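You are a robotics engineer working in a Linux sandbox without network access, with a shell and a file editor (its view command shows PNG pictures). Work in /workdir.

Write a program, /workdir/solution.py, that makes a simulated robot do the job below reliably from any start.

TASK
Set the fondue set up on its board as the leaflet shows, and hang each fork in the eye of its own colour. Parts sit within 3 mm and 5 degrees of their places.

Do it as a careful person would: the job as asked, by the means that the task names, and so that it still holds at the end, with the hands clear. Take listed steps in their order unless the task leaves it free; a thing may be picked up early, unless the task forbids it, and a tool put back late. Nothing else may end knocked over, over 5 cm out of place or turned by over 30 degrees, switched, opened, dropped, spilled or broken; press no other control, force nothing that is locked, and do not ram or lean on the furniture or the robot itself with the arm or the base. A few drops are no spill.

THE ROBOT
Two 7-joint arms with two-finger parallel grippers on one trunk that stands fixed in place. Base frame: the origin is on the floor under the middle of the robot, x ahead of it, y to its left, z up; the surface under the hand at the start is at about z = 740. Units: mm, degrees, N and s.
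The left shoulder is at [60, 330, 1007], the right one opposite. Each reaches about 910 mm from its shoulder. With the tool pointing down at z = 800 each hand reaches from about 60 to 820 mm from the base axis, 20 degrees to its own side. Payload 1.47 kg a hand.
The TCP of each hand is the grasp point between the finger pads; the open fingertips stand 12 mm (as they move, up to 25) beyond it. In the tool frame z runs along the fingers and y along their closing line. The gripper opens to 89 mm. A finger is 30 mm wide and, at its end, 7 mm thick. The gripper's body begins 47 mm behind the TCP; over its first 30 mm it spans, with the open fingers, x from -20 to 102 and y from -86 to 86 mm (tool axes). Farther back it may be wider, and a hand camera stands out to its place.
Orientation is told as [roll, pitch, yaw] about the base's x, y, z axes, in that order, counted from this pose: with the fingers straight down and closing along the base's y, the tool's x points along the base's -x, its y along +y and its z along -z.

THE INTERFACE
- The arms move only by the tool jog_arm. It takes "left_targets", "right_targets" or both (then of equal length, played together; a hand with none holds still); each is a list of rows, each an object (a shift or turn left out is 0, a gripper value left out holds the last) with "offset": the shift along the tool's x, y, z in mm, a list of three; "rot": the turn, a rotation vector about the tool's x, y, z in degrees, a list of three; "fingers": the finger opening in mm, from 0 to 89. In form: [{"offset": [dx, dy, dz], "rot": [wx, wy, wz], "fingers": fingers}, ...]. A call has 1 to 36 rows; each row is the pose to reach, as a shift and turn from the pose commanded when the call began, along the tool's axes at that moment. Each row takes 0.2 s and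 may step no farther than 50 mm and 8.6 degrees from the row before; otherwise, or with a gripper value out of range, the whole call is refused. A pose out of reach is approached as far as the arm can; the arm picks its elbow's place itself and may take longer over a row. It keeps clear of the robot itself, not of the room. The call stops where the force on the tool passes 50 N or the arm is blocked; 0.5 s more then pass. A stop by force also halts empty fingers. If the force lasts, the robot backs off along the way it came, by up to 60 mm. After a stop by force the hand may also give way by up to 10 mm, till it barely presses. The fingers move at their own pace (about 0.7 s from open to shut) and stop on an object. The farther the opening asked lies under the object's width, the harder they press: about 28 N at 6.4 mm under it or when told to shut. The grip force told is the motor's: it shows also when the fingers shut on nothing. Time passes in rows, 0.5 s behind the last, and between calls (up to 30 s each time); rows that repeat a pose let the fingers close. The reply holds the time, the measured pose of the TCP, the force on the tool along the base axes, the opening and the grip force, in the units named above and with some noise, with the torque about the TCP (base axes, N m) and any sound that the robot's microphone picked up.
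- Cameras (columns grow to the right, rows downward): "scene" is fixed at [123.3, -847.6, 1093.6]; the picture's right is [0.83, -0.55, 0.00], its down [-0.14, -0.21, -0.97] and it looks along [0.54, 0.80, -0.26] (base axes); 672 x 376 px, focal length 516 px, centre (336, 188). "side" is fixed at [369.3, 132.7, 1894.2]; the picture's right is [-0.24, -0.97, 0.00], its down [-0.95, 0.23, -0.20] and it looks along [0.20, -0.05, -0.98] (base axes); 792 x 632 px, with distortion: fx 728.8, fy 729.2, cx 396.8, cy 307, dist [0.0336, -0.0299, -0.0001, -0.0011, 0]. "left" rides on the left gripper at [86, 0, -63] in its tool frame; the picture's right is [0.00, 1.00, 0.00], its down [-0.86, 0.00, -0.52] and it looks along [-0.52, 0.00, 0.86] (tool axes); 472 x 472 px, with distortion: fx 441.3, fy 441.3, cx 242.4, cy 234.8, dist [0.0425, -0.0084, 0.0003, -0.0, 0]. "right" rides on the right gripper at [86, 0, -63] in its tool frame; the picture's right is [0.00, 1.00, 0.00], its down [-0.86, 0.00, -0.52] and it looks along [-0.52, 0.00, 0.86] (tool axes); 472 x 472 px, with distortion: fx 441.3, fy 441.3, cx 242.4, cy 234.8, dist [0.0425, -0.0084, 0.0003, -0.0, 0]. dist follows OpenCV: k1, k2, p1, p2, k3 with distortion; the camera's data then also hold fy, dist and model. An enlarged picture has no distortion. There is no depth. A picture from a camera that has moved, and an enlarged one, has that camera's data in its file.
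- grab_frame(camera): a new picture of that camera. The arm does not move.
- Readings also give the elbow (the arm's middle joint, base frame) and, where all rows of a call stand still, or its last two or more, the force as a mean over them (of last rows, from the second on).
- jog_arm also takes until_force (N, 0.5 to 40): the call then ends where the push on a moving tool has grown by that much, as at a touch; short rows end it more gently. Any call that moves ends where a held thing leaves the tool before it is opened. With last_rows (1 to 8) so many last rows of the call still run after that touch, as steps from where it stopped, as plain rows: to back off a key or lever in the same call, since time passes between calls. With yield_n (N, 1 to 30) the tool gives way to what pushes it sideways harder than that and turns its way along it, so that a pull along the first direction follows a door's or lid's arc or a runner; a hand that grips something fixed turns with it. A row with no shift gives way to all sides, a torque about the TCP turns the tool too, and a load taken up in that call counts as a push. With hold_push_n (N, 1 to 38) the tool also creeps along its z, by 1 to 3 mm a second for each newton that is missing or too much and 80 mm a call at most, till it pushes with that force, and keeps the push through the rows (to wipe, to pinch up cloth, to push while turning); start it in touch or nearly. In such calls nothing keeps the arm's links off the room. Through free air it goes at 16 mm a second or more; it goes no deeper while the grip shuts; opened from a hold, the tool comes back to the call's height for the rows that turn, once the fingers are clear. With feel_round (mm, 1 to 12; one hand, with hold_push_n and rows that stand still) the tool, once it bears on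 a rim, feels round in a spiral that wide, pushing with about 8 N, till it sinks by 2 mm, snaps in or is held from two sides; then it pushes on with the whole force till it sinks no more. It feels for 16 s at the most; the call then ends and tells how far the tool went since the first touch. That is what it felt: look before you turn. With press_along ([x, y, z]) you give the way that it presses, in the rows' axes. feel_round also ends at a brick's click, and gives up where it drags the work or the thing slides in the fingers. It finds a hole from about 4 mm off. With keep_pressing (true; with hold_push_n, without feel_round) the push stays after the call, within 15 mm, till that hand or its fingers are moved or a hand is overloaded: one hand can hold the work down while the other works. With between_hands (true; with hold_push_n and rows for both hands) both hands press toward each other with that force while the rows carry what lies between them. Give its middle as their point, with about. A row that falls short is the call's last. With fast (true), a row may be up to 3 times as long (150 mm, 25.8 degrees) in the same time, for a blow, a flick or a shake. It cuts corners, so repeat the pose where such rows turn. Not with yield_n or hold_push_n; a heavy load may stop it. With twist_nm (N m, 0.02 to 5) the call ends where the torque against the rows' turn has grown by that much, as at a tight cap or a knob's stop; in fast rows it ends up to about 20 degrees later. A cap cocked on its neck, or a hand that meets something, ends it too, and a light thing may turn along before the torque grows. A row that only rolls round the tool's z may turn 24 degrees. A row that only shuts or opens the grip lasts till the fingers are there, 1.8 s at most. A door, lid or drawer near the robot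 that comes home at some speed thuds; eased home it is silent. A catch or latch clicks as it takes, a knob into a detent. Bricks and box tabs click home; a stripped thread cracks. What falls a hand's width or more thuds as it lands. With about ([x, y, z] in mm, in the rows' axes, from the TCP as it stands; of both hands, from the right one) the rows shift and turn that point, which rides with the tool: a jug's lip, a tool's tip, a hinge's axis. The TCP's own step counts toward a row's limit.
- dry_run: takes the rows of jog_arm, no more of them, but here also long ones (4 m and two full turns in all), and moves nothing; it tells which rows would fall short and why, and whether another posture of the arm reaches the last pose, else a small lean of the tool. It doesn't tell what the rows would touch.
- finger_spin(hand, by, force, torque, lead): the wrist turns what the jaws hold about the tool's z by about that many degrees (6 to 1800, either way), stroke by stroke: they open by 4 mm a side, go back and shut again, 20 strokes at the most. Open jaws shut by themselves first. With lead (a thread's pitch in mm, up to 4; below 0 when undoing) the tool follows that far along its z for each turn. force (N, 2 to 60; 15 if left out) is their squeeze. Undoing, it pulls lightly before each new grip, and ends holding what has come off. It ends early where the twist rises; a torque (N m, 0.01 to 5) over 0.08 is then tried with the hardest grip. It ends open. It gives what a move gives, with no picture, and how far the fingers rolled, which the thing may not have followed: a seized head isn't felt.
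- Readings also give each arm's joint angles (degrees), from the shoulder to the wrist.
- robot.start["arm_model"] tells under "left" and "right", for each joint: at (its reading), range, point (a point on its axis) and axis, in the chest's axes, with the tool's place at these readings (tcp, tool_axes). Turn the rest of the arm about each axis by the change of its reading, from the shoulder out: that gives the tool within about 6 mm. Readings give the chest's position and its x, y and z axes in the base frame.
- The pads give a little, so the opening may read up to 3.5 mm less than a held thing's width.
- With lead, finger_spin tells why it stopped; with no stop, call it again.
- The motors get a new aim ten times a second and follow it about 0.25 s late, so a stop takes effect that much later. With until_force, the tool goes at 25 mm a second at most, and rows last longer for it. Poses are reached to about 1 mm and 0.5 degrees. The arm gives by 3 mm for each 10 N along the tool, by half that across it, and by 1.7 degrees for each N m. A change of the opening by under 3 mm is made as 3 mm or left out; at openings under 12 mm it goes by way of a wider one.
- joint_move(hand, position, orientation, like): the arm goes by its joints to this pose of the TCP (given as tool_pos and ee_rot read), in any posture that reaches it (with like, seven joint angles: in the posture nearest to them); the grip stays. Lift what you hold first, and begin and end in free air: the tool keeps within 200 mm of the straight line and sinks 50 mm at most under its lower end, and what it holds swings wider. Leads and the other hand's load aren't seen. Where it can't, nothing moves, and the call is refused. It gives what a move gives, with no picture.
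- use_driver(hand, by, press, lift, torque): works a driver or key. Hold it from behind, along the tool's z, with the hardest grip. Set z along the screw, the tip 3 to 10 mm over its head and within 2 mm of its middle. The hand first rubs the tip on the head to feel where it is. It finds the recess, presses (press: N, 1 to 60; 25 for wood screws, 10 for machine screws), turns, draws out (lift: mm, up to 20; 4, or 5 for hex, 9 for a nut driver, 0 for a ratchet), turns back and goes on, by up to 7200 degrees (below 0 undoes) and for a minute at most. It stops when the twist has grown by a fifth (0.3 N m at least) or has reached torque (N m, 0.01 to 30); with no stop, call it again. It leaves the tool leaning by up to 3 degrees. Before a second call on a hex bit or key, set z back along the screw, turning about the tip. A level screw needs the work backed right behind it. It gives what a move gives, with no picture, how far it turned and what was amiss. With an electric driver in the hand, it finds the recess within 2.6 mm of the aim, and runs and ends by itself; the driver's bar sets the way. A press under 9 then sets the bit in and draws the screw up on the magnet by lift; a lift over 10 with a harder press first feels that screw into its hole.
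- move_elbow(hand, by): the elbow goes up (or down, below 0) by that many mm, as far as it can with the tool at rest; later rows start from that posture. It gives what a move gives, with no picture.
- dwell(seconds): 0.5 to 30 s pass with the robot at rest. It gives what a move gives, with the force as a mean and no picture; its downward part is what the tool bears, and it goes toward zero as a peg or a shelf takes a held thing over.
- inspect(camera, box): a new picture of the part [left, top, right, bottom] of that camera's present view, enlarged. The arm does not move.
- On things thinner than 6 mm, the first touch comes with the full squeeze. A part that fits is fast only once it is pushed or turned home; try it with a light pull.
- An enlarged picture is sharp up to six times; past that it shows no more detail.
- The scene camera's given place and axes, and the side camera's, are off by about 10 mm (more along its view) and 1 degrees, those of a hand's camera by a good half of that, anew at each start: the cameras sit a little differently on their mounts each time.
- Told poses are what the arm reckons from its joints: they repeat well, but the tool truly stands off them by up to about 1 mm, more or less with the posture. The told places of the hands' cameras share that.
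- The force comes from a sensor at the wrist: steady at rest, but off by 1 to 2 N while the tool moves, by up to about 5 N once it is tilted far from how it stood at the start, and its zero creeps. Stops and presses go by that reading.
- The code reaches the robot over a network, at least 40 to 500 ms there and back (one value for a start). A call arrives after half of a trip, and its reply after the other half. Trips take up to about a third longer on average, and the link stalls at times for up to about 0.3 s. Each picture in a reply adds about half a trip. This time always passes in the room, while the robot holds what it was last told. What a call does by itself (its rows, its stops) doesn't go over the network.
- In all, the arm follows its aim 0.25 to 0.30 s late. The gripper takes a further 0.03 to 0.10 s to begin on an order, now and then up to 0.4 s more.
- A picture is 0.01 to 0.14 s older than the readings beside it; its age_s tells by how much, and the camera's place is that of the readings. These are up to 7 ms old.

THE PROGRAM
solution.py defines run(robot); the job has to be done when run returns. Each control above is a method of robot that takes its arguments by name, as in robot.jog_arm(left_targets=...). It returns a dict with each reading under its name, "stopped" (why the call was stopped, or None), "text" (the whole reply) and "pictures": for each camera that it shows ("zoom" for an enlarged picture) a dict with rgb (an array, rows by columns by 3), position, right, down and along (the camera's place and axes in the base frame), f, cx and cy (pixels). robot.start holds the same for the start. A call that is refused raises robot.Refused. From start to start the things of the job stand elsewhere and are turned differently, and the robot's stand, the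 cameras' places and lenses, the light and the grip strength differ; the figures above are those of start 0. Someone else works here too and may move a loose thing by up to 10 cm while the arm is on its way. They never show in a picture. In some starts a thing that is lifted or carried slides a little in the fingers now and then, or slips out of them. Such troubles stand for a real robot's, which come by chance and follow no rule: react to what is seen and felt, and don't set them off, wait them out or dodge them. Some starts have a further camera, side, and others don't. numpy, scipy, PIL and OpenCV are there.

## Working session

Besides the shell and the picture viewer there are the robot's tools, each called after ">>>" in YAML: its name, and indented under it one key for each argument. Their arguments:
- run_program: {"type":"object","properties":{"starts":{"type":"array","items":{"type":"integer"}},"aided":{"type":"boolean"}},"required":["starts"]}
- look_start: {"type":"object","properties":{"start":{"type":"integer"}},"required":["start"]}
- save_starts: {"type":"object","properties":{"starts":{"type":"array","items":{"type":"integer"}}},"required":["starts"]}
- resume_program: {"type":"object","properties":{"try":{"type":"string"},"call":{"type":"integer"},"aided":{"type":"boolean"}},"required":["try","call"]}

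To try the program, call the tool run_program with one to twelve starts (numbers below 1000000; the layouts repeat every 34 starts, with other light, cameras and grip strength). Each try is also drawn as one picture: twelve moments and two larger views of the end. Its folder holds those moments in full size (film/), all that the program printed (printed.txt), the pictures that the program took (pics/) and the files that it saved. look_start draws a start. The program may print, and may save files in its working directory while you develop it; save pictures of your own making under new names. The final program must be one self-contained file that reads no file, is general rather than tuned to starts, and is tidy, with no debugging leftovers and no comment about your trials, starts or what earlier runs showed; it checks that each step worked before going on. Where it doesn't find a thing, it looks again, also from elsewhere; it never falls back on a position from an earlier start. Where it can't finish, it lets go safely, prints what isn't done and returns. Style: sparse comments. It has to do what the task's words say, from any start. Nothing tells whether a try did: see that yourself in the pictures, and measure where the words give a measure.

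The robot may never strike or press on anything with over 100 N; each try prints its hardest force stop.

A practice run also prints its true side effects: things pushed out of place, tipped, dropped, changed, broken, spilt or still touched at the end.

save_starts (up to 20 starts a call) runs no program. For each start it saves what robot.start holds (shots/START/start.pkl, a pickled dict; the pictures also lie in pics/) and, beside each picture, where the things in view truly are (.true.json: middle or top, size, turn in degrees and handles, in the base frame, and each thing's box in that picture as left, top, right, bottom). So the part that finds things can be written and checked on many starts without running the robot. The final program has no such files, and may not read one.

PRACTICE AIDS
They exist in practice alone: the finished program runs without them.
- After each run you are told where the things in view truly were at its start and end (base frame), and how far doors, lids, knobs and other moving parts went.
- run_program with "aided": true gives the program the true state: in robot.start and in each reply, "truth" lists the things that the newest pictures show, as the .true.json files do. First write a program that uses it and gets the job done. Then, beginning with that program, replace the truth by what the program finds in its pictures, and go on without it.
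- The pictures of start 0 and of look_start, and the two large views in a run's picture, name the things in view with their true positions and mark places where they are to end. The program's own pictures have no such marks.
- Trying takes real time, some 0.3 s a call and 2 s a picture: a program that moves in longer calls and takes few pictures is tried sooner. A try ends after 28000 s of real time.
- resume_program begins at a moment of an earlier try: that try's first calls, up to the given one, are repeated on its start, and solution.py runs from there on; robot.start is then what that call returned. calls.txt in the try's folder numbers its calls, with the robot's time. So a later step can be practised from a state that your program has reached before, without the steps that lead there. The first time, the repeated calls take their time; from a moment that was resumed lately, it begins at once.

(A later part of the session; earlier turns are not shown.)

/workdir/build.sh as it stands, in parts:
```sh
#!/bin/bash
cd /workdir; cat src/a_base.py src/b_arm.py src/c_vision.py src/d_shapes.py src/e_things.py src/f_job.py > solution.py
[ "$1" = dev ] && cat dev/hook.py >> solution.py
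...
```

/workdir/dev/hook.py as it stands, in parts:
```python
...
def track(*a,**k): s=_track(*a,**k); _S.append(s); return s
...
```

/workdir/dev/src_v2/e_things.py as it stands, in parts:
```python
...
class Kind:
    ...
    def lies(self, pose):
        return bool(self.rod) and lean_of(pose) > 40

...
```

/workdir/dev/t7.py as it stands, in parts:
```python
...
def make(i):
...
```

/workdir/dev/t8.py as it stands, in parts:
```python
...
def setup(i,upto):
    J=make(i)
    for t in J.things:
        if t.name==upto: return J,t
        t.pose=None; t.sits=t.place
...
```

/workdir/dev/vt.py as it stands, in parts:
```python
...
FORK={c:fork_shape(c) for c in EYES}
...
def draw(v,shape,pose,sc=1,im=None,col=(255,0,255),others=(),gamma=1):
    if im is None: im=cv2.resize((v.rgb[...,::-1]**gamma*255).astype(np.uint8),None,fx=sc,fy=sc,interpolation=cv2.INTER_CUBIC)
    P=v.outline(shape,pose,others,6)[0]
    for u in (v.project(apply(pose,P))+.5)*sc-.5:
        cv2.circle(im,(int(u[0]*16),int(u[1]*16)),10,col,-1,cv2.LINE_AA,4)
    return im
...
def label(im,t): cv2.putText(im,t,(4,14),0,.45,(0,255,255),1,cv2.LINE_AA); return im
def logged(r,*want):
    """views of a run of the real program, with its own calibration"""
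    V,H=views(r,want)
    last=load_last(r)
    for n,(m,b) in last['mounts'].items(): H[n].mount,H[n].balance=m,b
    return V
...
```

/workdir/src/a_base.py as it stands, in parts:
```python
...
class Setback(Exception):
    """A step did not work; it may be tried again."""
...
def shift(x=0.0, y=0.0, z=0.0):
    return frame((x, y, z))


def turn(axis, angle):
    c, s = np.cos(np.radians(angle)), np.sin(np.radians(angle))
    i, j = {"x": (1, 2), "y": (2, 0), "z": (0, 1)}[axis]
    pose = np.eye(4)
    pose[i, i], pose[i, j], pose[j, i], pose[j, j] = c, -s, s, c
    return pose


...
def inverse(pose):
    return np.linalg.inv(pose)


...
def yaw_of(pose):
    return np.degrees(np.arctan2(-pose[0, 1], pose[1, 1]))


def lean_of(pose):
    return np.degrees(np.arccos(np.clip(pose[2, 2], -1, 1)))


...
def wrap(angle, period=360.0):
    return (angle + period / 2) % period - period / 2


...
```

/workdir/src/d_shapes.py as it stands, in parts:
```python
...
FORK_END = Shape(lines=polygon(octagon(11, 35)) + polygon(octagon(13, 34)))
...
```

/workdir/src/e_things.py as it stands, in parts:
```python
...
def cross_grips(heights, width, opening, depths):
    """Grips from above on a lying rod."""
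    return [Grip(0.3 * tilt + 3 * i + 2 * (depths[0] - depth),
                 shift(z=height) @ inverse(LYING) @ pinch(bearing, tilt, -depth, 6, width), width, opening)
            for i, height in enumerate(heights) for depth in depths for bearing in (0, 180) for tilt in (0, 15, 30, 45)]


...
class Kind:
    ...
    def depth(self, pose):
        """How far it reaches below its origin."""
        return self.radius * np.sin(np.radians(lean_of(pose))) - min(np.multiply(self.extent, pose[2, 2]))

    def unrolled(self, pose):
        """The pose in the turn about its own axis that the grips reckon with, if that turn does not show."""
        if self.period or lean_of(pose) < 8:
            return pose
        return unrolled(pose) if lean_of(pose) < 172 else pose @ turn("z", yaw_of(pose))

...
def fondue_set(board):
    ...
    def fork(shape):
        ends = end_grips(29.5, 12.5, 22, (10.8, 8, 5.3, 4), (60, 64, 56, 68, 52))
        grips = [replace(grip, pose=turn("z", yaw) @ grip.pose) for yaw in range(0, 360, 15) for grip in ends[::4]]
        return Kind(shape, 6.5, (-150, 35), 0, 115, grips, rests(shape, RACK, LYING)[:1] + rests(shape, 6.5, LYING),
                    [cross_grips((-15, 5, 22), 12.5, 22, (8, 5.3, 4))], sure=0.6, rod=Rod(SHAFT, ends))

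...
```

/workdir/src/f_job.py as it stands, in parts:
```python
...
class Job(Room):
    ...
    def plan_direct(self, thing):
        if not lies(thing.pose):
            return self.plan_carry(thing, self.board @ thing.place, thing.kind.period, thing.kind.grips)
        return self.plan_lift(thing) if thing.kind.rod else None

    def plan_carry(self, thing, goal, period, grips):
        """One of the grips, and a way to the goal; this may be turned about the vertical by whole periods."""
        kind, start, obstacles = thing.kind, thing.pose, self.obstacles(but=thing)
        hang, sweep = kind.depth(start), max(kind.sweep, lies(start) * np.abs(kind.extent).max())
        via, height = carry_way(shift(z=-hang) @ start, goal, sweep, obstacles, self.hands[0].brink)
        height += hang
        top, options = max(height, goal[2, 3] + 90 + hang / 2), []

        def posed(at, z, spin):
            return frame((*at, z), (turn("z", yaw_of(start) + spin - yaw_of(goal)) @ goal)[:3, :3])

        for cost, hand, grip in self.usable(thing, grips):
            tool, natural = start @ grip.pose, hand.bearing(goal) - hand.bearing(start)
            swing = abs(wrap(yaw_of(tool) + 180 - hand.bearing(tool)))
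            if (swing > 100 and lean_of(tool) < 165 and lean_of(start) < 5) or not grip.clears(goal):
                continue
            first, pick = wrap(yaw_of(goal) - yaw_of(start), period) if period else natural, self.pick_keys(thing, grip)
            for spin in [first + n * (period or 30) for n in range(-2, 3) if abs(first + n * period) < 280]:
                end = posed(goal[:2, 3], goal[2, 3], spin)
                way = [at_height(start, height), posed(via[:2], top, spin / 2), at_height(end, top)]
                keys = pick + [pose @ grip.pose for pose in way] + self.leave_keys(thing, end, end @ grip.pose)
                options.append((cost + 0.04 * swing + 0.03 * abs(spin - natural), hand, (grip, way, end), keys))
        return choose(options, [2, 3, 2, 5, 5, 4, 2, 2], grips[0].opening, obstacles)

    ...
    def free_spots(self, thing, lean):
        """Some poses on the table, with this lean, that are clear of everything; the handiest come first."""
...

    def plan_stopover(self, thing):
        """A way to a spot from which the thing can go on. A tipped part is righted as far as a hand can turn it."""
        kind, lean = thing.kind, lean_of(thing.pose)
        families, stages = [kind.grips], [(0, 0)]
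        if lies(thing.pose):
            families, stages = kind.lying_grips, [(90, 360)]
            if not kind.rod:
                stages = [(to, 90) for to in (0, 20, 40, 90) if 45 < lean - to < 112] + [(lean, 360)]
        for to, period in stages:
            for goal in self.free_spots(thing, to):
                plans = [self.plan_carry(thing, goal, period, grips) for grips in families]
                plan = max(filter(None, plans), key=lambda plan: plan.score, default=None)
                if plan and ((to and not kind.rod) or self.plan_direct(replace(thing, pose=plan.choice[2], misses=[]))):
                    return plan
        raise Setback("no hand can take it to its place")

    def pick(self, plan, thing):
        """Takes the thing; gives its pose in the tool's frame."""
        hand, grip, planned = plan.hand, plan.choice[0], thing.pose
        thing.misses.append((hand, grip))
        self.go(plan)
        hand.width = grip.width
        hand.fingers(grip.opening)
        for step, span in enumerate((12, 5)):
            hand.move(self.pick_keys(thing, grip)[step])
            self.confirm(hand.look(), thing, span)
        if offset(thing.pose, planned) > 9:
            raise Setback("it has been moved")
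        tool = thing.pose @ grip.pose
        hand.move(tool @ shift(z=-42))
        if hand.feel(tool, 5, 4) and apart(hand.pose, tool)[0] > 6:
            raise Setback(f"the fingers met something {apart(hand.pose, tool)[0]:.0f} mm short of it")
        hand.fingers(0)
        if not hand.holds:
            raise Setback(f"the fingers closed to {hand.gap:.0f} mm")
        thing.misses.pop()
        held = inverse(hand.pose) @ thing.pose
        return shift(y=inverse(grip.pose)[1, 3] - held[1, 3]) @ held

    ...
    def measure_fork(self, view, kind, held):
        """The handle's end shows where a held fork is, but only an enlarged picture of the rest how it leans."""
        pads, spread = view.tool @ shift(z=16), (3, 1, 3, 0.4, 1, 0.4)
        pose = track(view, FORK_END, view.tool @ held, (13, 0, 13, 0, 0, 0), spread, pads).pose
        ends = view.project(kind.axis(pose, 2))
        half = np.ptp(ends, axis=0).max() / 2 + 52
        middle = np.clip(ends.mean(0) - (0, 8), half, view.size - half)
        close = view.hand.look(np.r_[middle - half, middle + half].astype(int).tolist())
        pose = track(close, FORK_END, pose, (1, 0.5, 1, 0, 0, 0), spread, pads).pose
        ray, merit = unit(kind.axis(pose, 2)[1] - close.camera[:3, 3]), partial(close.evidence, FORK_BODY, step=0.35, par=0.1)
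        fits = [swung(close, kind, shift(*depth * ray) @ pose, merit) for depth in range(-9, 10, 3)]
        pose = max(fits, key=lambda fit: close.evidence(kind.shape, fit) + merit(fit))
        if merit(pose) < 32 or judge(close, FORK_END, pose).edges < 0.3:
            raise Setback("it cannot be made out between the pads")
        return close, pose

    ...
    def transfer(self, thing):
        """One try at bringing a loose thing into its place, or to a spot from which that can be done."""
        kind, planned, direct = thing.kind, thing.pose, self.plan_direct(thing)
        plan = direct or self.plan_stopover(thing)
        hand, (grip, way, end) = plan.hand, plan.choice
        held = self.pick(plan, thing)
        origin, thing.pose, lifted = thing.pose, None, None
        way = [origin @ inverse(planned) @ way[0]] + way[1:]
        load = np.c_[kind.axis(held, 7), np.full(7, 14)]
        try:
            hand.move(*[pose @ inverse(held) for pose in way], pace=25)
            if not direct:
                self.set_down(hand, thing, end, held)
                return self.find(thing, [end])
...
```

```bash
cd /workdir && grep -n "" runs/021*/out.txt | cut -c1-210 | sed -n '1,45p'; echo ...; grep -n -A32 "blue fork left\|blue fork right" runs/021*/out.txt | cut -c1-210 | head -70
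```

```text
1:[27 326s] board found [ 588.8 -101.7  740. ] -88.9 err[-3.   3.3  0. ] 0.86/1.00 0.75/1.00
2:[42 353s] mount right [ 4.3 -1.   3.1 -0.1 -0.2  0.4] err[-1.2 -0.1  0. ] 0.78/1.00 0.77/1.00 0.68/1.00 0.77/1.00 0.77/0.97
3:[60 383s] mount left [ 3.4 -3.7 -3.3 -0.1  0.   0.8] err[-0.9  0.   0. ] 0.76/1.00 0.73/1.00 0.68/1.00 0.81/1.00 0.75/0.95
4:[92 447s] brink [np.float64(324.0), np.float64(328.0)] leaflet [786.8  19. ] missing ['snuffer'] 
5:[102 467s]   examine snuffer 4 [ 699. -510.  753.] e1.26 p0.83 lean 129 err[-9.3 -0.3 31. ] 
6:[102 467s]   found snuffer loose rel [569.3  95.5 -34. ] lean 129.0 yaw -88.0 err[-9.3 -0.3 31. ] 
7:[102 467s] snuffer right tilt 11 margin 30
8:[107 481s]   confirm 0.83/0.86 err[-10.1  -0.2  31. ]
9:[109 483s]   confirm 0.90/0.88 err[-10.2   0.1  31. ]
10:[112 489s]   picked gap 37.4 force 21.0
11:[118 509s]   set down snuffer [ 580.  -510.   769.9] lean 129
12:[130 529s]   examine snuffer 3 [ 571. -510.  753.] e0.77 p0.83 lean 129 err[ 9.1  0.6 33. ] 
13:[130 529s]   found snuffer loose rel [567.3 -15.1 -34. ] lean 129.0 yaw 87.3 err[ 9.1  0.6 33. ] 
14:[130 529s] snuffer right tilt 59 margin 27
15:[135 544s]   confirm 0.78/0.85 err[ 9.4  0.3 33. ]
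16:[137 546s]   confirm 0.75/0.87 err[ 9.   0.4 33. ]
17:[140 552s]   picked gap 37.1 force 21.2
18:[147 573s]   set down snuffer [ 580.  -510.   752.2] lean 40
19:[160 591s]   examine snuffer 8 [ 576. -511.  753.] e0.79 p1.00 lean 0 err[ 0.4  1.  -0. ] 
20:[160 591s]   found snuffer loose rel [566.8 -16.8 -54. ] lean 0.0 yaw 89.4 err[ 0.4  1.  -0. ] 
21:[160 591s] snuffer right tilt 0 margin 30
22:[165 600s]   confirm 0.87/0.89 err[-0.7  0.9 -0. ]
23:[167 602s]   confirm 0.87/0.91 err[-0.6  0.8 -0. ]
24:[170 608s]   picked gap 16.0 force 21.2
25:[173 617s]   sight 0.64/1.00 0.64/1.00 0.72/1.00 held moved [ 0.1 -0.   0.6 -0.  -0.  -0. ]  board [-0.6 -0.1] 0.2 err[-1.  -0.1 -0. ]
26:[175 620s]   sight 0.64/1.00 0.64/1.00 0.45/1.00 held moved [ 0.1 -0.   0.1 -0.  -0.  -0. ]  board [-0.7 -0.1] 0.2 err[-1.1 -0.1 -0. ]
27:[177 624s]   lower 0.7 [-0.1, -0.1, 0.2]
28:[180 627s]   verify snuffer True 0.72/1.00 0.79/0.64 0.78/0.64 [ 0.1 -0.2  0. ] err[-0.  -0.1 -0. ]
29:[180 627s] leg 1 right tilt 12 margin 30
30:[185 633s]   confirm 0.77/0.97 err[-0.3 -0.4  0. ]
31:[187 634s]   confirm 0.76/0.95 err[-0.3 -0.4  0. ]
32:[190 640s]   picked gap 12.1 force 21.1
33:[193 647s]   sight 0.61/1.00 0.61/1.00 0.74/1.00 held moved [ 0.1  0.4  0.5  0.1 -0.3  0. ]  board [-0.6 -0.1] 0.1 err[-1.1 -0.2  0. ]
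34:[195 649s]   sight 0.51/1.00 0.51/1.00 0.55/1.00 held moved [ 0.1  0.   0.1 -0.  -0.   0. ]  board [-0.7  0. ] 0.1 err[-1.3 -0.1  0. ]
35:[197 656s]   lower 0.9 [-0.6, -0.4, 0.4]
36:[200 659s]   verify leg 1 True 0.71/1.00 0.72/0.90 0.72/0.90 [0.3 0.  0. ] err[ 0.1 -0.7 -0. ]
37:[200 659s] leg 2 right tilt 12 margin 30
38:[205 666s]   confirm 0.83/0.97 err[-0.3 -0.3  0. ]
39:[207 667s]   confirm 0.77/0.96 err[-0.3 -0.2  0. ]
40:[210 673s]   picked gap 12.1 force 21.1
41:[213 680s]   sight 0.56/0.96 0.56/0.96 0.72/1.00 held moved [ 0.2 -0.   1.3  0.1 -0.1 -0. ]  board [-1.2 -0.3] 0.1 err[-1.6 -0.2  0. ]
42:[215 683s]   sight 0.53/1.00 0.53/1.00 0.47/1.00 held moved [ 0.1 -0.   0.  -0.  -0.   0. ]  board [-1.1 -0.2] 0.1 err[-1.5 -0.1  0. ]
43:[217 689s]   lower 1.3 [-0.1, 0.3, 0.3]
44:[220 692s]   verify leg 2 True 0.66/1.00 0.67/0.88 0.67/0.88 [-0.1 -0.9 -0. ] err[-0.3  0.4 -0. ]
45:[220 692s] leg 3 right tilt 12 margin 30
...
94:[359 931s] blue fork right tilt 30 margin 13
95-[363 938s]   confirm 0.71/1.00 err[0.4 0.1 0. ]
96-[365 940s]   confirm 0.67/1.00 err[ 0.9 -0.1  0. ]
97-[368 945s]   picked gap 12.9 force 21.1
98-[372 952s]   sight 0.76/1.00 0.66/1.00 0.66/1.00 held moved [ 0.8  0.   0.3  0.1 -0.   0. ]  board [-0.9  0.6] 0.4 err[-1.5  0.6  0. ]
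99-[373 954s]    [stopped] left the tool moved [ 72. 193. 296.] gap 0.0
100-[373 954s]    [sound] ['heard: thud']
101-[373 954s]   SETBACK sight blue_fork in deliver: slip 
102-[383 967s]   examine blue fork 1 [590. -69. 920.] None 
103-[443 1047s]   examine blue fork 2 [595. -80. 920.] None 
104-[454 1063s]   examine blue fork 2 [ 564. -101.  920.] e0.78 p0.97 lean 12 err[11.   4.2 55.3] 
105-[454 1063s]   found blue fork loose rel [ 33.6 -26.8 -13.7] lean 12.1 yaw -67.8 err[11.   4.2 55.3] 
106:[454 1063s] blue fork right tilt 50 margin 30
107-[458 1070s]   confirm 0.52/1.00 err[11.   3.7 55.3]
108-[460 1071s]   confirm 0.50/1.00 err[10.5  3.8 55.3]
109-[463 1077s]   picked gap 12.9 force 20.9
110-[466 1081s]   SETBACK sight blue_fork in sight: it cannot be made out between the pads 0.61/1.00 0.35/1.00
111-[472 1096s]   set down blue fork [ 563.5 -103.2  906.3] lean 12
112-[482 1110s]   examine blue fork 1 [590. -69. 920.] None 
113-[494 1128s]   examine blue fork 4 [596. -60. 761.] None 
114-[509 1154s]   examine blue fork 2 [ 553. -111.  920.] None 
115-[558 1217s]   examine blue fork 2 [ 526. -113.  761.] None 
116-[585 1256s]   examine blue fork 1 [ 565. -144.  761.] e0.62 p1.00 lean 34 err[31.3  8.5 46.5] 
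117-[585 1256s]   found blue fork loose rel [ 38.2 -33.6 -56.5] lean 33.6 yaw -75.2 err[31.3  8.5 46.5] 
118-[585 1256s]   SETBACK find blue_fork in transfer: no hand can take it to its place 
119-[594 1274s]   examine blue fork 1 [590. -69. 920.] None 
120-[646 1342s]   examine blue fork 1 [ 564. -144.  761.] e0.62 p1.00 lean 34 err[31.5  8.7 46.4] 
121-[646 1342s]   found blue fork loose rel [ 38.  -33.4 -56.6] lean 34.4 yaw -74.9 err[31.5  8.7 46.4] 
122-[646 1342s]   SETBACK find blue_fork in transfer: no hand can take it to its place 
123-[655 1361s]   examine blue fork 1 [590. -69. 920.] None 
124-[715 1440s]   examine blue fork 2 [594. -79. 920.] None 
125-[723 1453s]   examine blue fork 2 [ 526. -113.  766.] None 
126-[734 1470s]   examine blue fork 2 [ 553. -103.  920.] None 
127-[758 1505s]   examine blue fork 1 [ 565. -144.  761.] e0.63 p1.00 lean 32 err[30.7  8.5 46.9] 
128-[758 1505s]   found blue fork loose rel [ 38.1 -34.1 -56.1] lean 32.4 yaw -74.0 err[30.7  8.5 46.9] 
129-[758 1505s]   SETBACK find blue_fork in transfer: no hand can take it to its place 
130-[767 1525s]   examine blue fork 1 [590. -69. 920.] None 
131-[827 1606s]   examine blue fork 2 [595. -80. 920.] None 
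132-[835 1618s]   examine blue fork 2 [ 526. -113.  767.] None 
133-[846 1635s]   examine blue fork 2 [ 553. -103.  920.] None 
134-[870 1669s]   examine blue fork 2 [ 564. -144.  761.] e0.62 p1.00 lean 35 err[31.4  8.5 46.3] 
135-[870 1669s]   found blue fork loose rel [ 38.2 -33.5 -56.7] lean 34.6 yaw -75.1 err[31.4  8.5 46.3] 
136-[870 1669s]   SETBACK find blue_fork in transfer: no hand can take it to its place 
137-[879 1689s]   examine blue fork 1 [590. -69. 920.] None 
138-[940 1768s]   examine blue fork 2 [ 538. -108.  767.] None 
--
152:[1121 2033s] blue fork right tilt 81 margin 4
153-[1126 2042s]   confirm 0.60/1.00 err[33.3  9.4 47.6]
154-[1128 2044s]   SETBACK look blue_fork in confirm: it is not as it was 0.47/1.00
155-[1138 2058s]   examine blue fork 1 [590. -69. 920.] None 
156-[1160 2090s]   examine blue fork 3 [ 636. -112.  761.] e0.50 p0.94 lean 91 err[37.   9.5 50.3] 
157-[1216 2164s]   examine blue fork 2 [593. -80. 920.] None 
158-[1224 2177s]   examine blue fork 2 [ 526. -113.  761.] None 
159-[1235 2193s]   examine blue fork 2 [ 553. -105.  920.] None 
160-[1259 2226s]   examine blue fork 3 [ 565. -144.  761.] e0.62 p1.00 lean 34 err[31.4  8.5 46.8] 
161-[1259 2226s]   found blue fork loose rel [ 38.1 -33.5 -56.2] lean 33.8 yaw -74.5 err[31.4  8.5 46.8] 
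162-[1259 2226s]   SETBACK find blue_fork in transfer: no hand can take it to its place 
163-[1268 2245s]   examine blue fork 1 [590. -69. 920.] None 
164-[1320 2313s]   examine blue fork 2 [ 562. -141.  767.] e0.71 p0.98 lean 35 err[29.9  7.5 43.6] 
165-[1320 2313s]   found blue fork loose rel [ 39.2 -35.  -59.4] lean 35.0 yaw -75.8 err[29.9  7.5 43.6] 
166-[1320 2313s]   SETBACK find blue_fork in transfer: no hand can take it to its place 
167-[1329 2331s]   examine blue fork 1 [590. -69. 920.] None 
168-[1389 2410s]   examine blue fork 2 [ 526. -113.  761.] None 
169-[1400 2427s]   examine blue fork 2 [ 553. -105.  920.] e0.49 p0.74 lean 21 err[25.2 12.5 75.2] 
170-[1424 2460s]   examine blue fork 1 [ 565. -144.  761.] e0.62 p1.00 lean 34 err[31.2  8.5 46.5] 
171-[1424 2460s]   found blue fork loose rel [ 38.1 -33.6 -56.5] lean 34.1 yaw -74.9 err[31.2  8.5 46.5] 
172-[1424 2460s]   SETBACK find blue_fork in transfer: no hand can take it to its place 
173-[1433 2478s]   examine blue fork 1 [590. -69. 920.] None 
174-[1485 2550s]   examine blue fork 1 [ 564. -143.  761.] e0.62 p1.00 lean 34 err[31.5  8.4 46.5] 
175-[1485 2550s]   found blue fork loose rel [ 38.2 -33.4 -56.5] lean 34.2 yaw -74.9 err[31.5  8.4 46.5] 
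```

View /workdir/runs/021_start58/film.png

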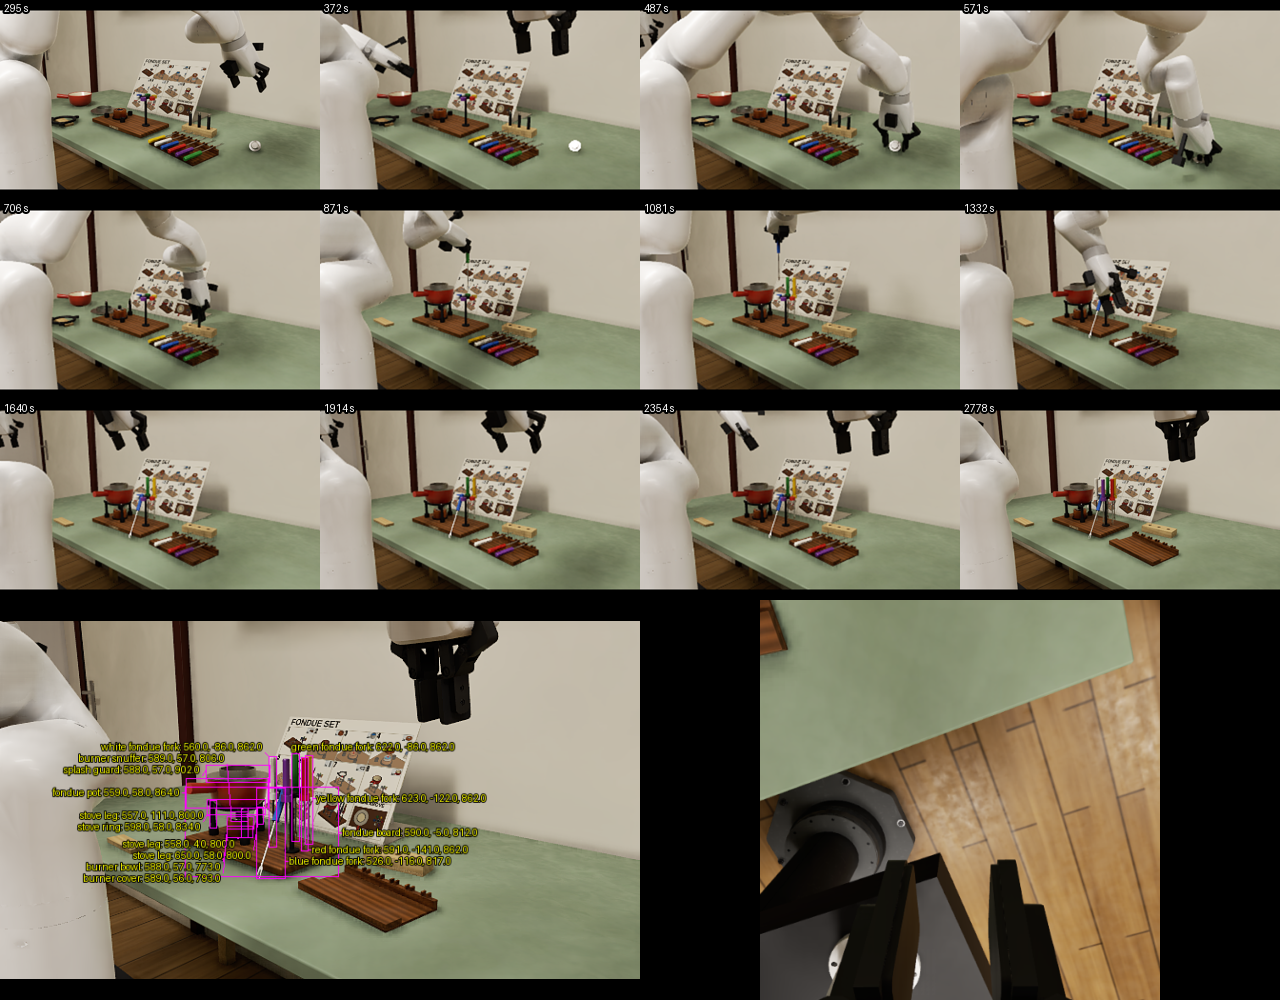

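```bash
cd /workdir/dev && cat > y1.py <<'E'
from vt import *
r='/workdir/runs/021_start58'
V=logged(r,'blue_fork')
ims=[]
for v in V:
    if v.l['call'] in (450,454,458,460,465,466,581,585):
        im=cv2.resize((v.rgb[...,::-1]**.8*255).astype(np.uint8),(472,472))
        if 'held' in v.l['extra']:
            pose=v.tool@v.l['extra']['held']; im=cv2.resize(draw(v,FORK['blue'],pose,1,gamma=.8),(472,472)); print(v.l['call'],v.l['extra']['held'])
        ims.append(label(im,'%d %s'%(v.l['call'],v.tag)))
print([v.l['call'] for v in V][:30])
while len(ims)%4: ims.append(0*ims[0])
cv2.imwrite('m.png',np.vstack([np.hstack(ims[i:i+4]) for i in range(0,len(ims),4)]))
E
OMP_NUM_THREADS=1 python y1.py
```

```text
465 [[ -0.44  -0.25   0.86 -16.3 ]
 [ -0.5    0.87  -0.    -0.  ]
 [ -0.75  -0.43  -0.5   30.74]
 [  0.     0.     0.     1.  ]]
466 [[ -0.44  -0.25   0.86 -16.3 ]
 [ -0.5    0.87  -0.    -0.  ]
 [ -0.75  -0.43  -0.5   30.74]
 [  0.     0.     0.     1.  ]]
[363, 365, 371, 372, 379, 383, 388, 391, 394, 397, 401, 404, 407, 410, 413, 416, 419, 422, 425, 430, 433, 436, 439, 443, 447, 450, 454, 458, 460, 465]
```

View /workdir/dev/m.png

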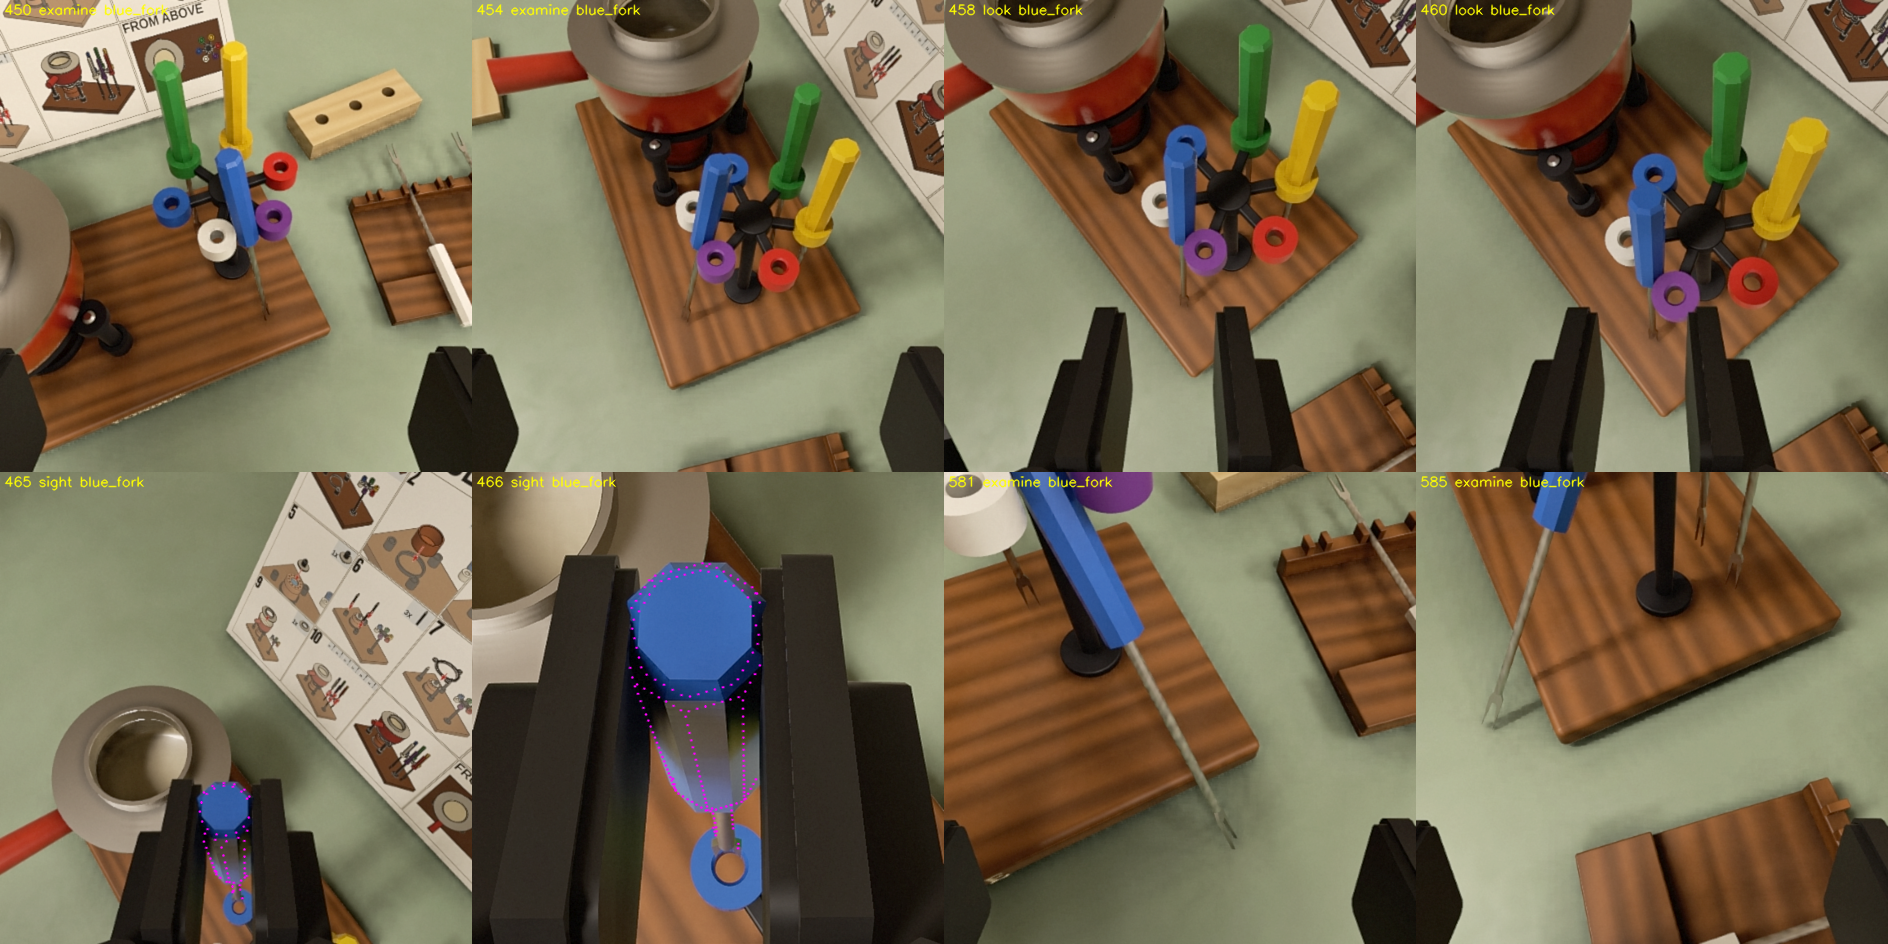

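```bash
cd /workdir/dev && cat t8.py; echo ------; cat t7.py; echo -----; cat t10.py
```

```text
# can a lying leg be taken, over a grid of places?
from t7 import *
def setup(i,upto):
    J=make(i)
    for t in J.things:
        if t.name==upto: return J,t
        t.pose=None; t.sits=t.place
def can(J,t):
    if J.plan_direct(t): return 'D'
    try: p=J.plan_stopover(t)
    except Setback: return '-'
    return 'E' if p.choice[0].opening==89 else 'c'
if __name__=='__main__':
  for i in eval(sys.argv[1]):
    J,t=setup(i,'leg 2'); t.looks=LEG_LYING; out=[]; t0=time.time(); lie=shift(z=6)@LYING@shift(z=-40)
    print(i,'leaflet',J.leaflet[:2,3],'board',J.board[:2,3])
    for gap in (7,10,14):
        row=''
        for y in (-160,-80,0,80,160): t.pose=J.leaflet@shift(-gap,y)@turn('z',90)@lie; row+=can(J,t)
        print('  leaflet gap',gap,row,flush=True)
    for gap in (6.5,10):
        row=''
        for at,yaw in [((x,85+gap),0) for x in(-200,-100,0)]+[((x,-85-gap),0) for x in(-200,-100,0)]+[((55+gap,0),90),((-255-gap,0),90)]: t.pose=J.board@shift(*at)@turn('z',yaw)@lie; row+=can(J,t)
        print('  board gap',gap,row,'%.0fs'%(time.time()-t0),flush=True)
------
from vt import *
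from kin1 import layout
from w1 import tname
import pickle
class Rb: pass
def make(i):
    r=Rb(); r.start=pickle.load(open(f'/workdir/shots/{i}/start.pkl','rb')); J=Job(r); D=layout(i); J.board=tpose(D['fondue board'][0]); J.things=fondue_set(J.board); J.surveyed=True
    # leaflet from the fixed cameras
    vs=[]
    for c in ('side','scene'):
        if c in r.start['pictures']:
            h=FH('x'); h.gap=89; p=r.start['pictures'][c]; R=np.transpose([p[k] for k in('right','down','along')]); h.pose=frame(p['position'],Rotation.from_matrix(R).as_matrix())@inverse(CAMERA)
            v=View(p,h); v.maps[h.mount.tobytes()]=np.full((400,400),1e4,np.float32); u=v.project(apply(J.board,[(x,y,0) for x in range(-350,200,20) for y in(-130,-150,-170,-200)])); m=np.median(sample(v.rgb,u),0); h.balance=np.float32(np.array([.86,1,.72])*m[1]/m); vs.append(v)
    J.find_leaflet(vs[:1])
    F={c:tpose(D[c+' fondue fork'][0]) for c in EYES if c+' fondue fork' in D}; F['purple']=between(F['red'],F['green'],[.5])[0]
    legs=[tpose(t) for t in D['stove leg']]
    J.surveyed=False
    J.hands[0].brink=J.hands[1].brink=BR.get(i,282)
    for t in J.things:
        t.looks=t.kind.rests[0][1]
        t.pose=F[t.name.split()[0]] if 'fork' in t.name else legs.pop() if 'leg' in t.name else tpose(D[tname(t.name)][0])
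        if 'ring' in t.name: t.holder=[prism(t.pose,TABLE+12,half=(58,19))]
        else: J.note(t,t.pose,t.looks,[])
    J.surveyed=True
    return J
BR={}
if __name__=='__main__':
  for i in eval(sys.argv[1]):
    J=make(i); out=[]; t0=time.time()
    for t in J.things:
        k=t.kind; n=t.name.split()[0 if k.hangs else -1][:3]
        p=J.plan_direct(t)
        if p is None:
            try:
                p=J.plan_stopover(t); t.pose=p.choice[2]; n+='(STOP %s%.0f)'%(p.hand.name[0],p.margin); p=J.plan_direct(t)
            except Setback: n+='(NOSTOP)'
        if lies(t.pose):
            q=p and J.plan_stand(p.hand,t,p.choice[0])
            out.append(n+(':NONE' if p is None else ':%s%.0f,%.0f'%(p.hand.name[0],p.margin,q.margin)))
        else:
            out.append(n+(':NONE' if p is None else ':%s%.0f/%.0f'%(p.hand.name[0],180-lean_of(p.choice[0].pose),p.margin)))
        t.pose=None; t.sits=t.place
    print(i,' '.join(out),'%.0fs'%(time.time()-t0),flush=True)
-----
# can tipped parts be righted?
from t8 import *
rng=np.random.default_rng(int(sys.argv[2]))
for i in eval(sys.argv[1]):
  for name in ('snuffer','snuffer','burner bowl','fuel tin','burner cover'):
    J,t=setup(i,name); k=t.kind; home=t.pose
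    for rest,looks in k.rests[2::2][:1 if name=='snuffer' else 2]:
        while True:
            t.pose=k.unrolled(standing(*(home[:2,3]+rng.normal(size=2)*40),0,rng.uniform(0,360))@rest)
            if room_gaps(k.axis(t.pose,4)*(1,1,0),k.radius,J.obstacles(but=t)).min()>3: break
        out=[]; t0=time.time(); at=t.pose[:2,3].round()
        for _ in range(4):
            if not lies(t.pose): break
            try: p=J.plan_stopover(t)
            except Setback: out.append('NONE'); break
            g=p.choice[0].pose; e=p.choice[2]; tl=lambda P:np.sign(P[2,0]+1e-9)*(180-lean_of(P))
            out.append('%.0f>%.0f %s tool %.0f>%.0f m%.0f'%(lean_of(t.pose),lean_of(e),p.hand.name[0],tl(t.pose@g),tl(e@g),p.margin)); t.pose=k.unrolled(e)
            if lean_of(e)<41: break
        print(i,name,at,' | '.join(out),'%.0fs'%(time.time()-t0),flush=True)
```

```bash
cd /workdir && python - <<'E'
p='src/f_job.py'; s=open(p).read()
old=s[s.index('    def plan_stopover(self'):s.index('    def pick(self')]
new='''    def plan_stopover(self, thing):
        """A way to a spot from which the thing can go on. A tipped part is righted as far as a hand can turn it."""
        kind, start, lean = thing.kind, thing.pose, lean_of(thing.pose)
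        families, stages = [kind.grips], [(0, 0, 0)]
        if kind.rod and (kind.hangs or lean > 8):
            families, stages = kind.lying_grips, [(90, 360, roll) for roll in (0, 45, -45, 90, -90)[:1 + 4 * (lean < 70)]]
        elif lies(start):
            families = kind.lying_grips
            stages = [(to, 90, 0) for to in (0, 20, 40, 90) if 45 < lean - to < 112] + [(lean, 360, 0)]
        for to, period, roll in stages:
            thing.pose = start @ turn("z", roll)
            for goal in self.free_spots(thing, to):
                plans = [self.plan_carry(thing, goal, period, grips) for grips in families]
                plan = max(filter(None, plans), key=lambda plan: plan.score, default=None)
                if plan and ((to and not kind.rod) or self.plan_direct(replace(thing, pose=plan.choice[2], misses=[]))):
                    return plan
        raise Setback("no hand can take it to its place")

'''
s=s.replace(old,new)
old='''        height += hang
        top, options = max(height, goal[2, 3] + 90 + hang / 2), []
'''
new='''        top = max(height + max(hang, kind.depth(goal)), goal[2, 3] + 90 + hang / 2)
        height, options = height + hang, []
'''
assert old in s; s=s.replace(old,new)
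old='''        pose = track(view, FORK_END, view.tool @ held, (13, 0, 13, 0, 0, 0), spread, pads).pose
'''
new='''        squared = held @ turn("z", yaw_of(inverse(held)))  # two flats of the handle lie on the pads
        pose = track(view, FORK_END, view.tool @ squared, (13, 0, 13, 0, 0, 0), spread, pads).pose
'''
assert old in s; s=s.replace(old,new)
old='''        kind, planned, direct = thing.kind, thing.pose, self.plan_direct(thing)
        plan = direct or self.plan_stopover(thing)
        hand, (grip, way, end) = plan.hand, plan.choice
'''
new='''        kind, direct = thing.kind, self.plan_direct(thing)
        plan = direct or self.plan_stopover(thing)
        hand, (grip, way, end), planned = plan.hand, plan.choice, thing.pose
'''
assert old in s; s=s.replace(old,new)
open(p,'w').write(s)
p='src/e_things.py'; s=open(p).read()
s=s.replace('cross_grips((-15, 5, 22), 12.5','cross_grips((-15, -28, 5, 22), 12.5')
open(p,'w').write(s)
E
cat > dev/t11.py <<'E'
# can a fork that leans on the tree be taken?
from t8 import *
rng=np.random.default_rng(int(sys.argv[2]))
for i in eval(sys.argv[1]):
  out=[]; t0=time.time()
  for _ in range(4):
    J=make(i); n=rng.integers(6); name=[t.name for t in J.things if t.kind.hangs][n]; J,t=setup(i,name); k=t.kind
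    while True:
        psi=30+60*rng.integers(6); lean=rng.uniform(9,42); r=rng.uniform(27,40)
        c=J.board@turn('z',psi)@shift(r,0,140)@turn('z',rng.uniform(-15,15))@turn('y',-lean)
        for floor in (20,0):
            s=(140-floor)/np.cos(np.radians(lean)); P=c@shift(z=150-s); tip=(inverse(J.board)@P@shift(z=-150))[:3,3]
            on=abs(tip[1])<85 and tip[0]<55
            if on==(floor==20): break
        else: continue
        if s<183 and tip[0]>-85: break
    t.pose=k.unrolled(P); t.looks=k.shape
    p=J.plan_direct(t); res='D'
    if not p:
        try: p=J.plan_stopover(t); res='S%.0f'%(abs(yaw_of(inverse(k.unrolled(P))@t.pose)))
        except Setback: res='NONE'
    out.append('n%d dir%4.0f l%2.0f %s%s'%(n,wrap(psi+yaw_of(J.board)),lean,res,'/m%.0f'%p.margin if p else ''))
  print(i,' | '.join(out),'%.0fs'%(time.time()-t0),flush=True)
E
cd dev; (OMP_NUM_THREADS=1 timeout 550 python t11.py 'range(0,10)' 0 > o1.txt 2>&1 &); OMP_NUM_THREADS=1 timeout 550 python t11.py 'range(20,30)' 1 > o2.txt 2>&1; sleep 15; cat o1.txt o2.txt
```

```text
0 n5 dir 123 l18 NONE | n1 dir-177 l39 S0/m30 | n3 dir  63 l10 D/m3 | n5 dir -57 l27 NONE 18s
1 n5 dir  58 l13 NONE | n0 dir  -2 l22 S45/m13 | n3 dir 178 l13 D/m30 | n2 dir  -2 l25 NONE 19s
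2 n3 dir  63 l28 D/m13 | n3 dir  63 l22 NONE | n4 dir 123 l12 D/m24 | n1 dir   3 l38 NONE 16s
3 n3 dir -60 l24 NONE | n4 dir -60 l22 NONE | n3 dir 120 l19 D/m30 | n4 dir-120 l21 NONE 22s
4 n4 dir-121 l24 S0/m6 | n0 dir -61 l34 S0/m17 | n2 dir  -1 l23 NONE | n4 dir-121 l13 D/m19 13s
5 n5 dir 178 l 9 NONE | n5 dir 178 l14 NONE | n5 dir  58 l25 NONE | n4 dir -62 l18 NONE 30s
6 n5 dir -61 l10 D/m3 | n5 dir 119 l33 NONE | n0 dir -61 l40 S45/m13 | n3 dir 119 l20 D/m21 14s
7 n0 dir -59 l18 D/m30 | n3 dir   1 l13 NONE | n1 dir-119 l36 S0/m28 | n3 dir  61 l21 NONE 18s
20 n2 dir   3 l23 NONE | n1 dir 123 l10 D/m30 | n3 dir-177 l35 S0/m30 | n1 dir-117 l22 D/m14 12s
21 n0 dir -55 l18 D/m27 | n4 dir-175 l33 S0/m20 | n5 dir -55 l30 S0/m4 | n4 dir-115 l10 D/m19 8s
22 n2 dir 123 l30 S0/m12 | n4 dir-177 l37 S0/m30 | n5 dir   3 l14 NONE | n4 dir   3 l15 NONE 17s
23 n2 dir -60 l37 S45/m23 | n1 dir  60 l18 D/m30 | n1 dir-180 l37 S0/m30 | n4 dir -60 l39 S45/m27 13s
24 n2 dir-119 l31 S45/m4 | n0 dir-119 l16 D/m27 | n4 dir-179 l14 D/m30 | n0 dir-179 l15 D/m30 10s
25 n3 dir   0 l23 D/m21 | n4 dir-120 l30 NONE | n5 dir-120 l15 D/m5 | n3 dir -60 l11 D/m30 12s
26 n1 dir   0 l13 D/m30 | n4 dir  60 l24 NONE | n3 dir-180 l21 D/m30 | n4 dir -60 l16 NONE 17s
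27 n0 dir 177 l28 S0/m18 | n1 dir -63 l34 NONE | n4 dir-123 l26 NONE | n4 dir 117 l13 D/m13 19s
28 n1 dir-121 l34 NONE | n1 dir -61 l22 D/m8 | n5 dir 179 l33 S0/m11 | n0 dir-121 l37 NONE 18s
29 n1 dir -60 l32 NONE | n3 dir -60 l40 S45/m27 | n2 dir-180 l21 D/m30 | n4 dir  60 l26 D/m8 17s
```

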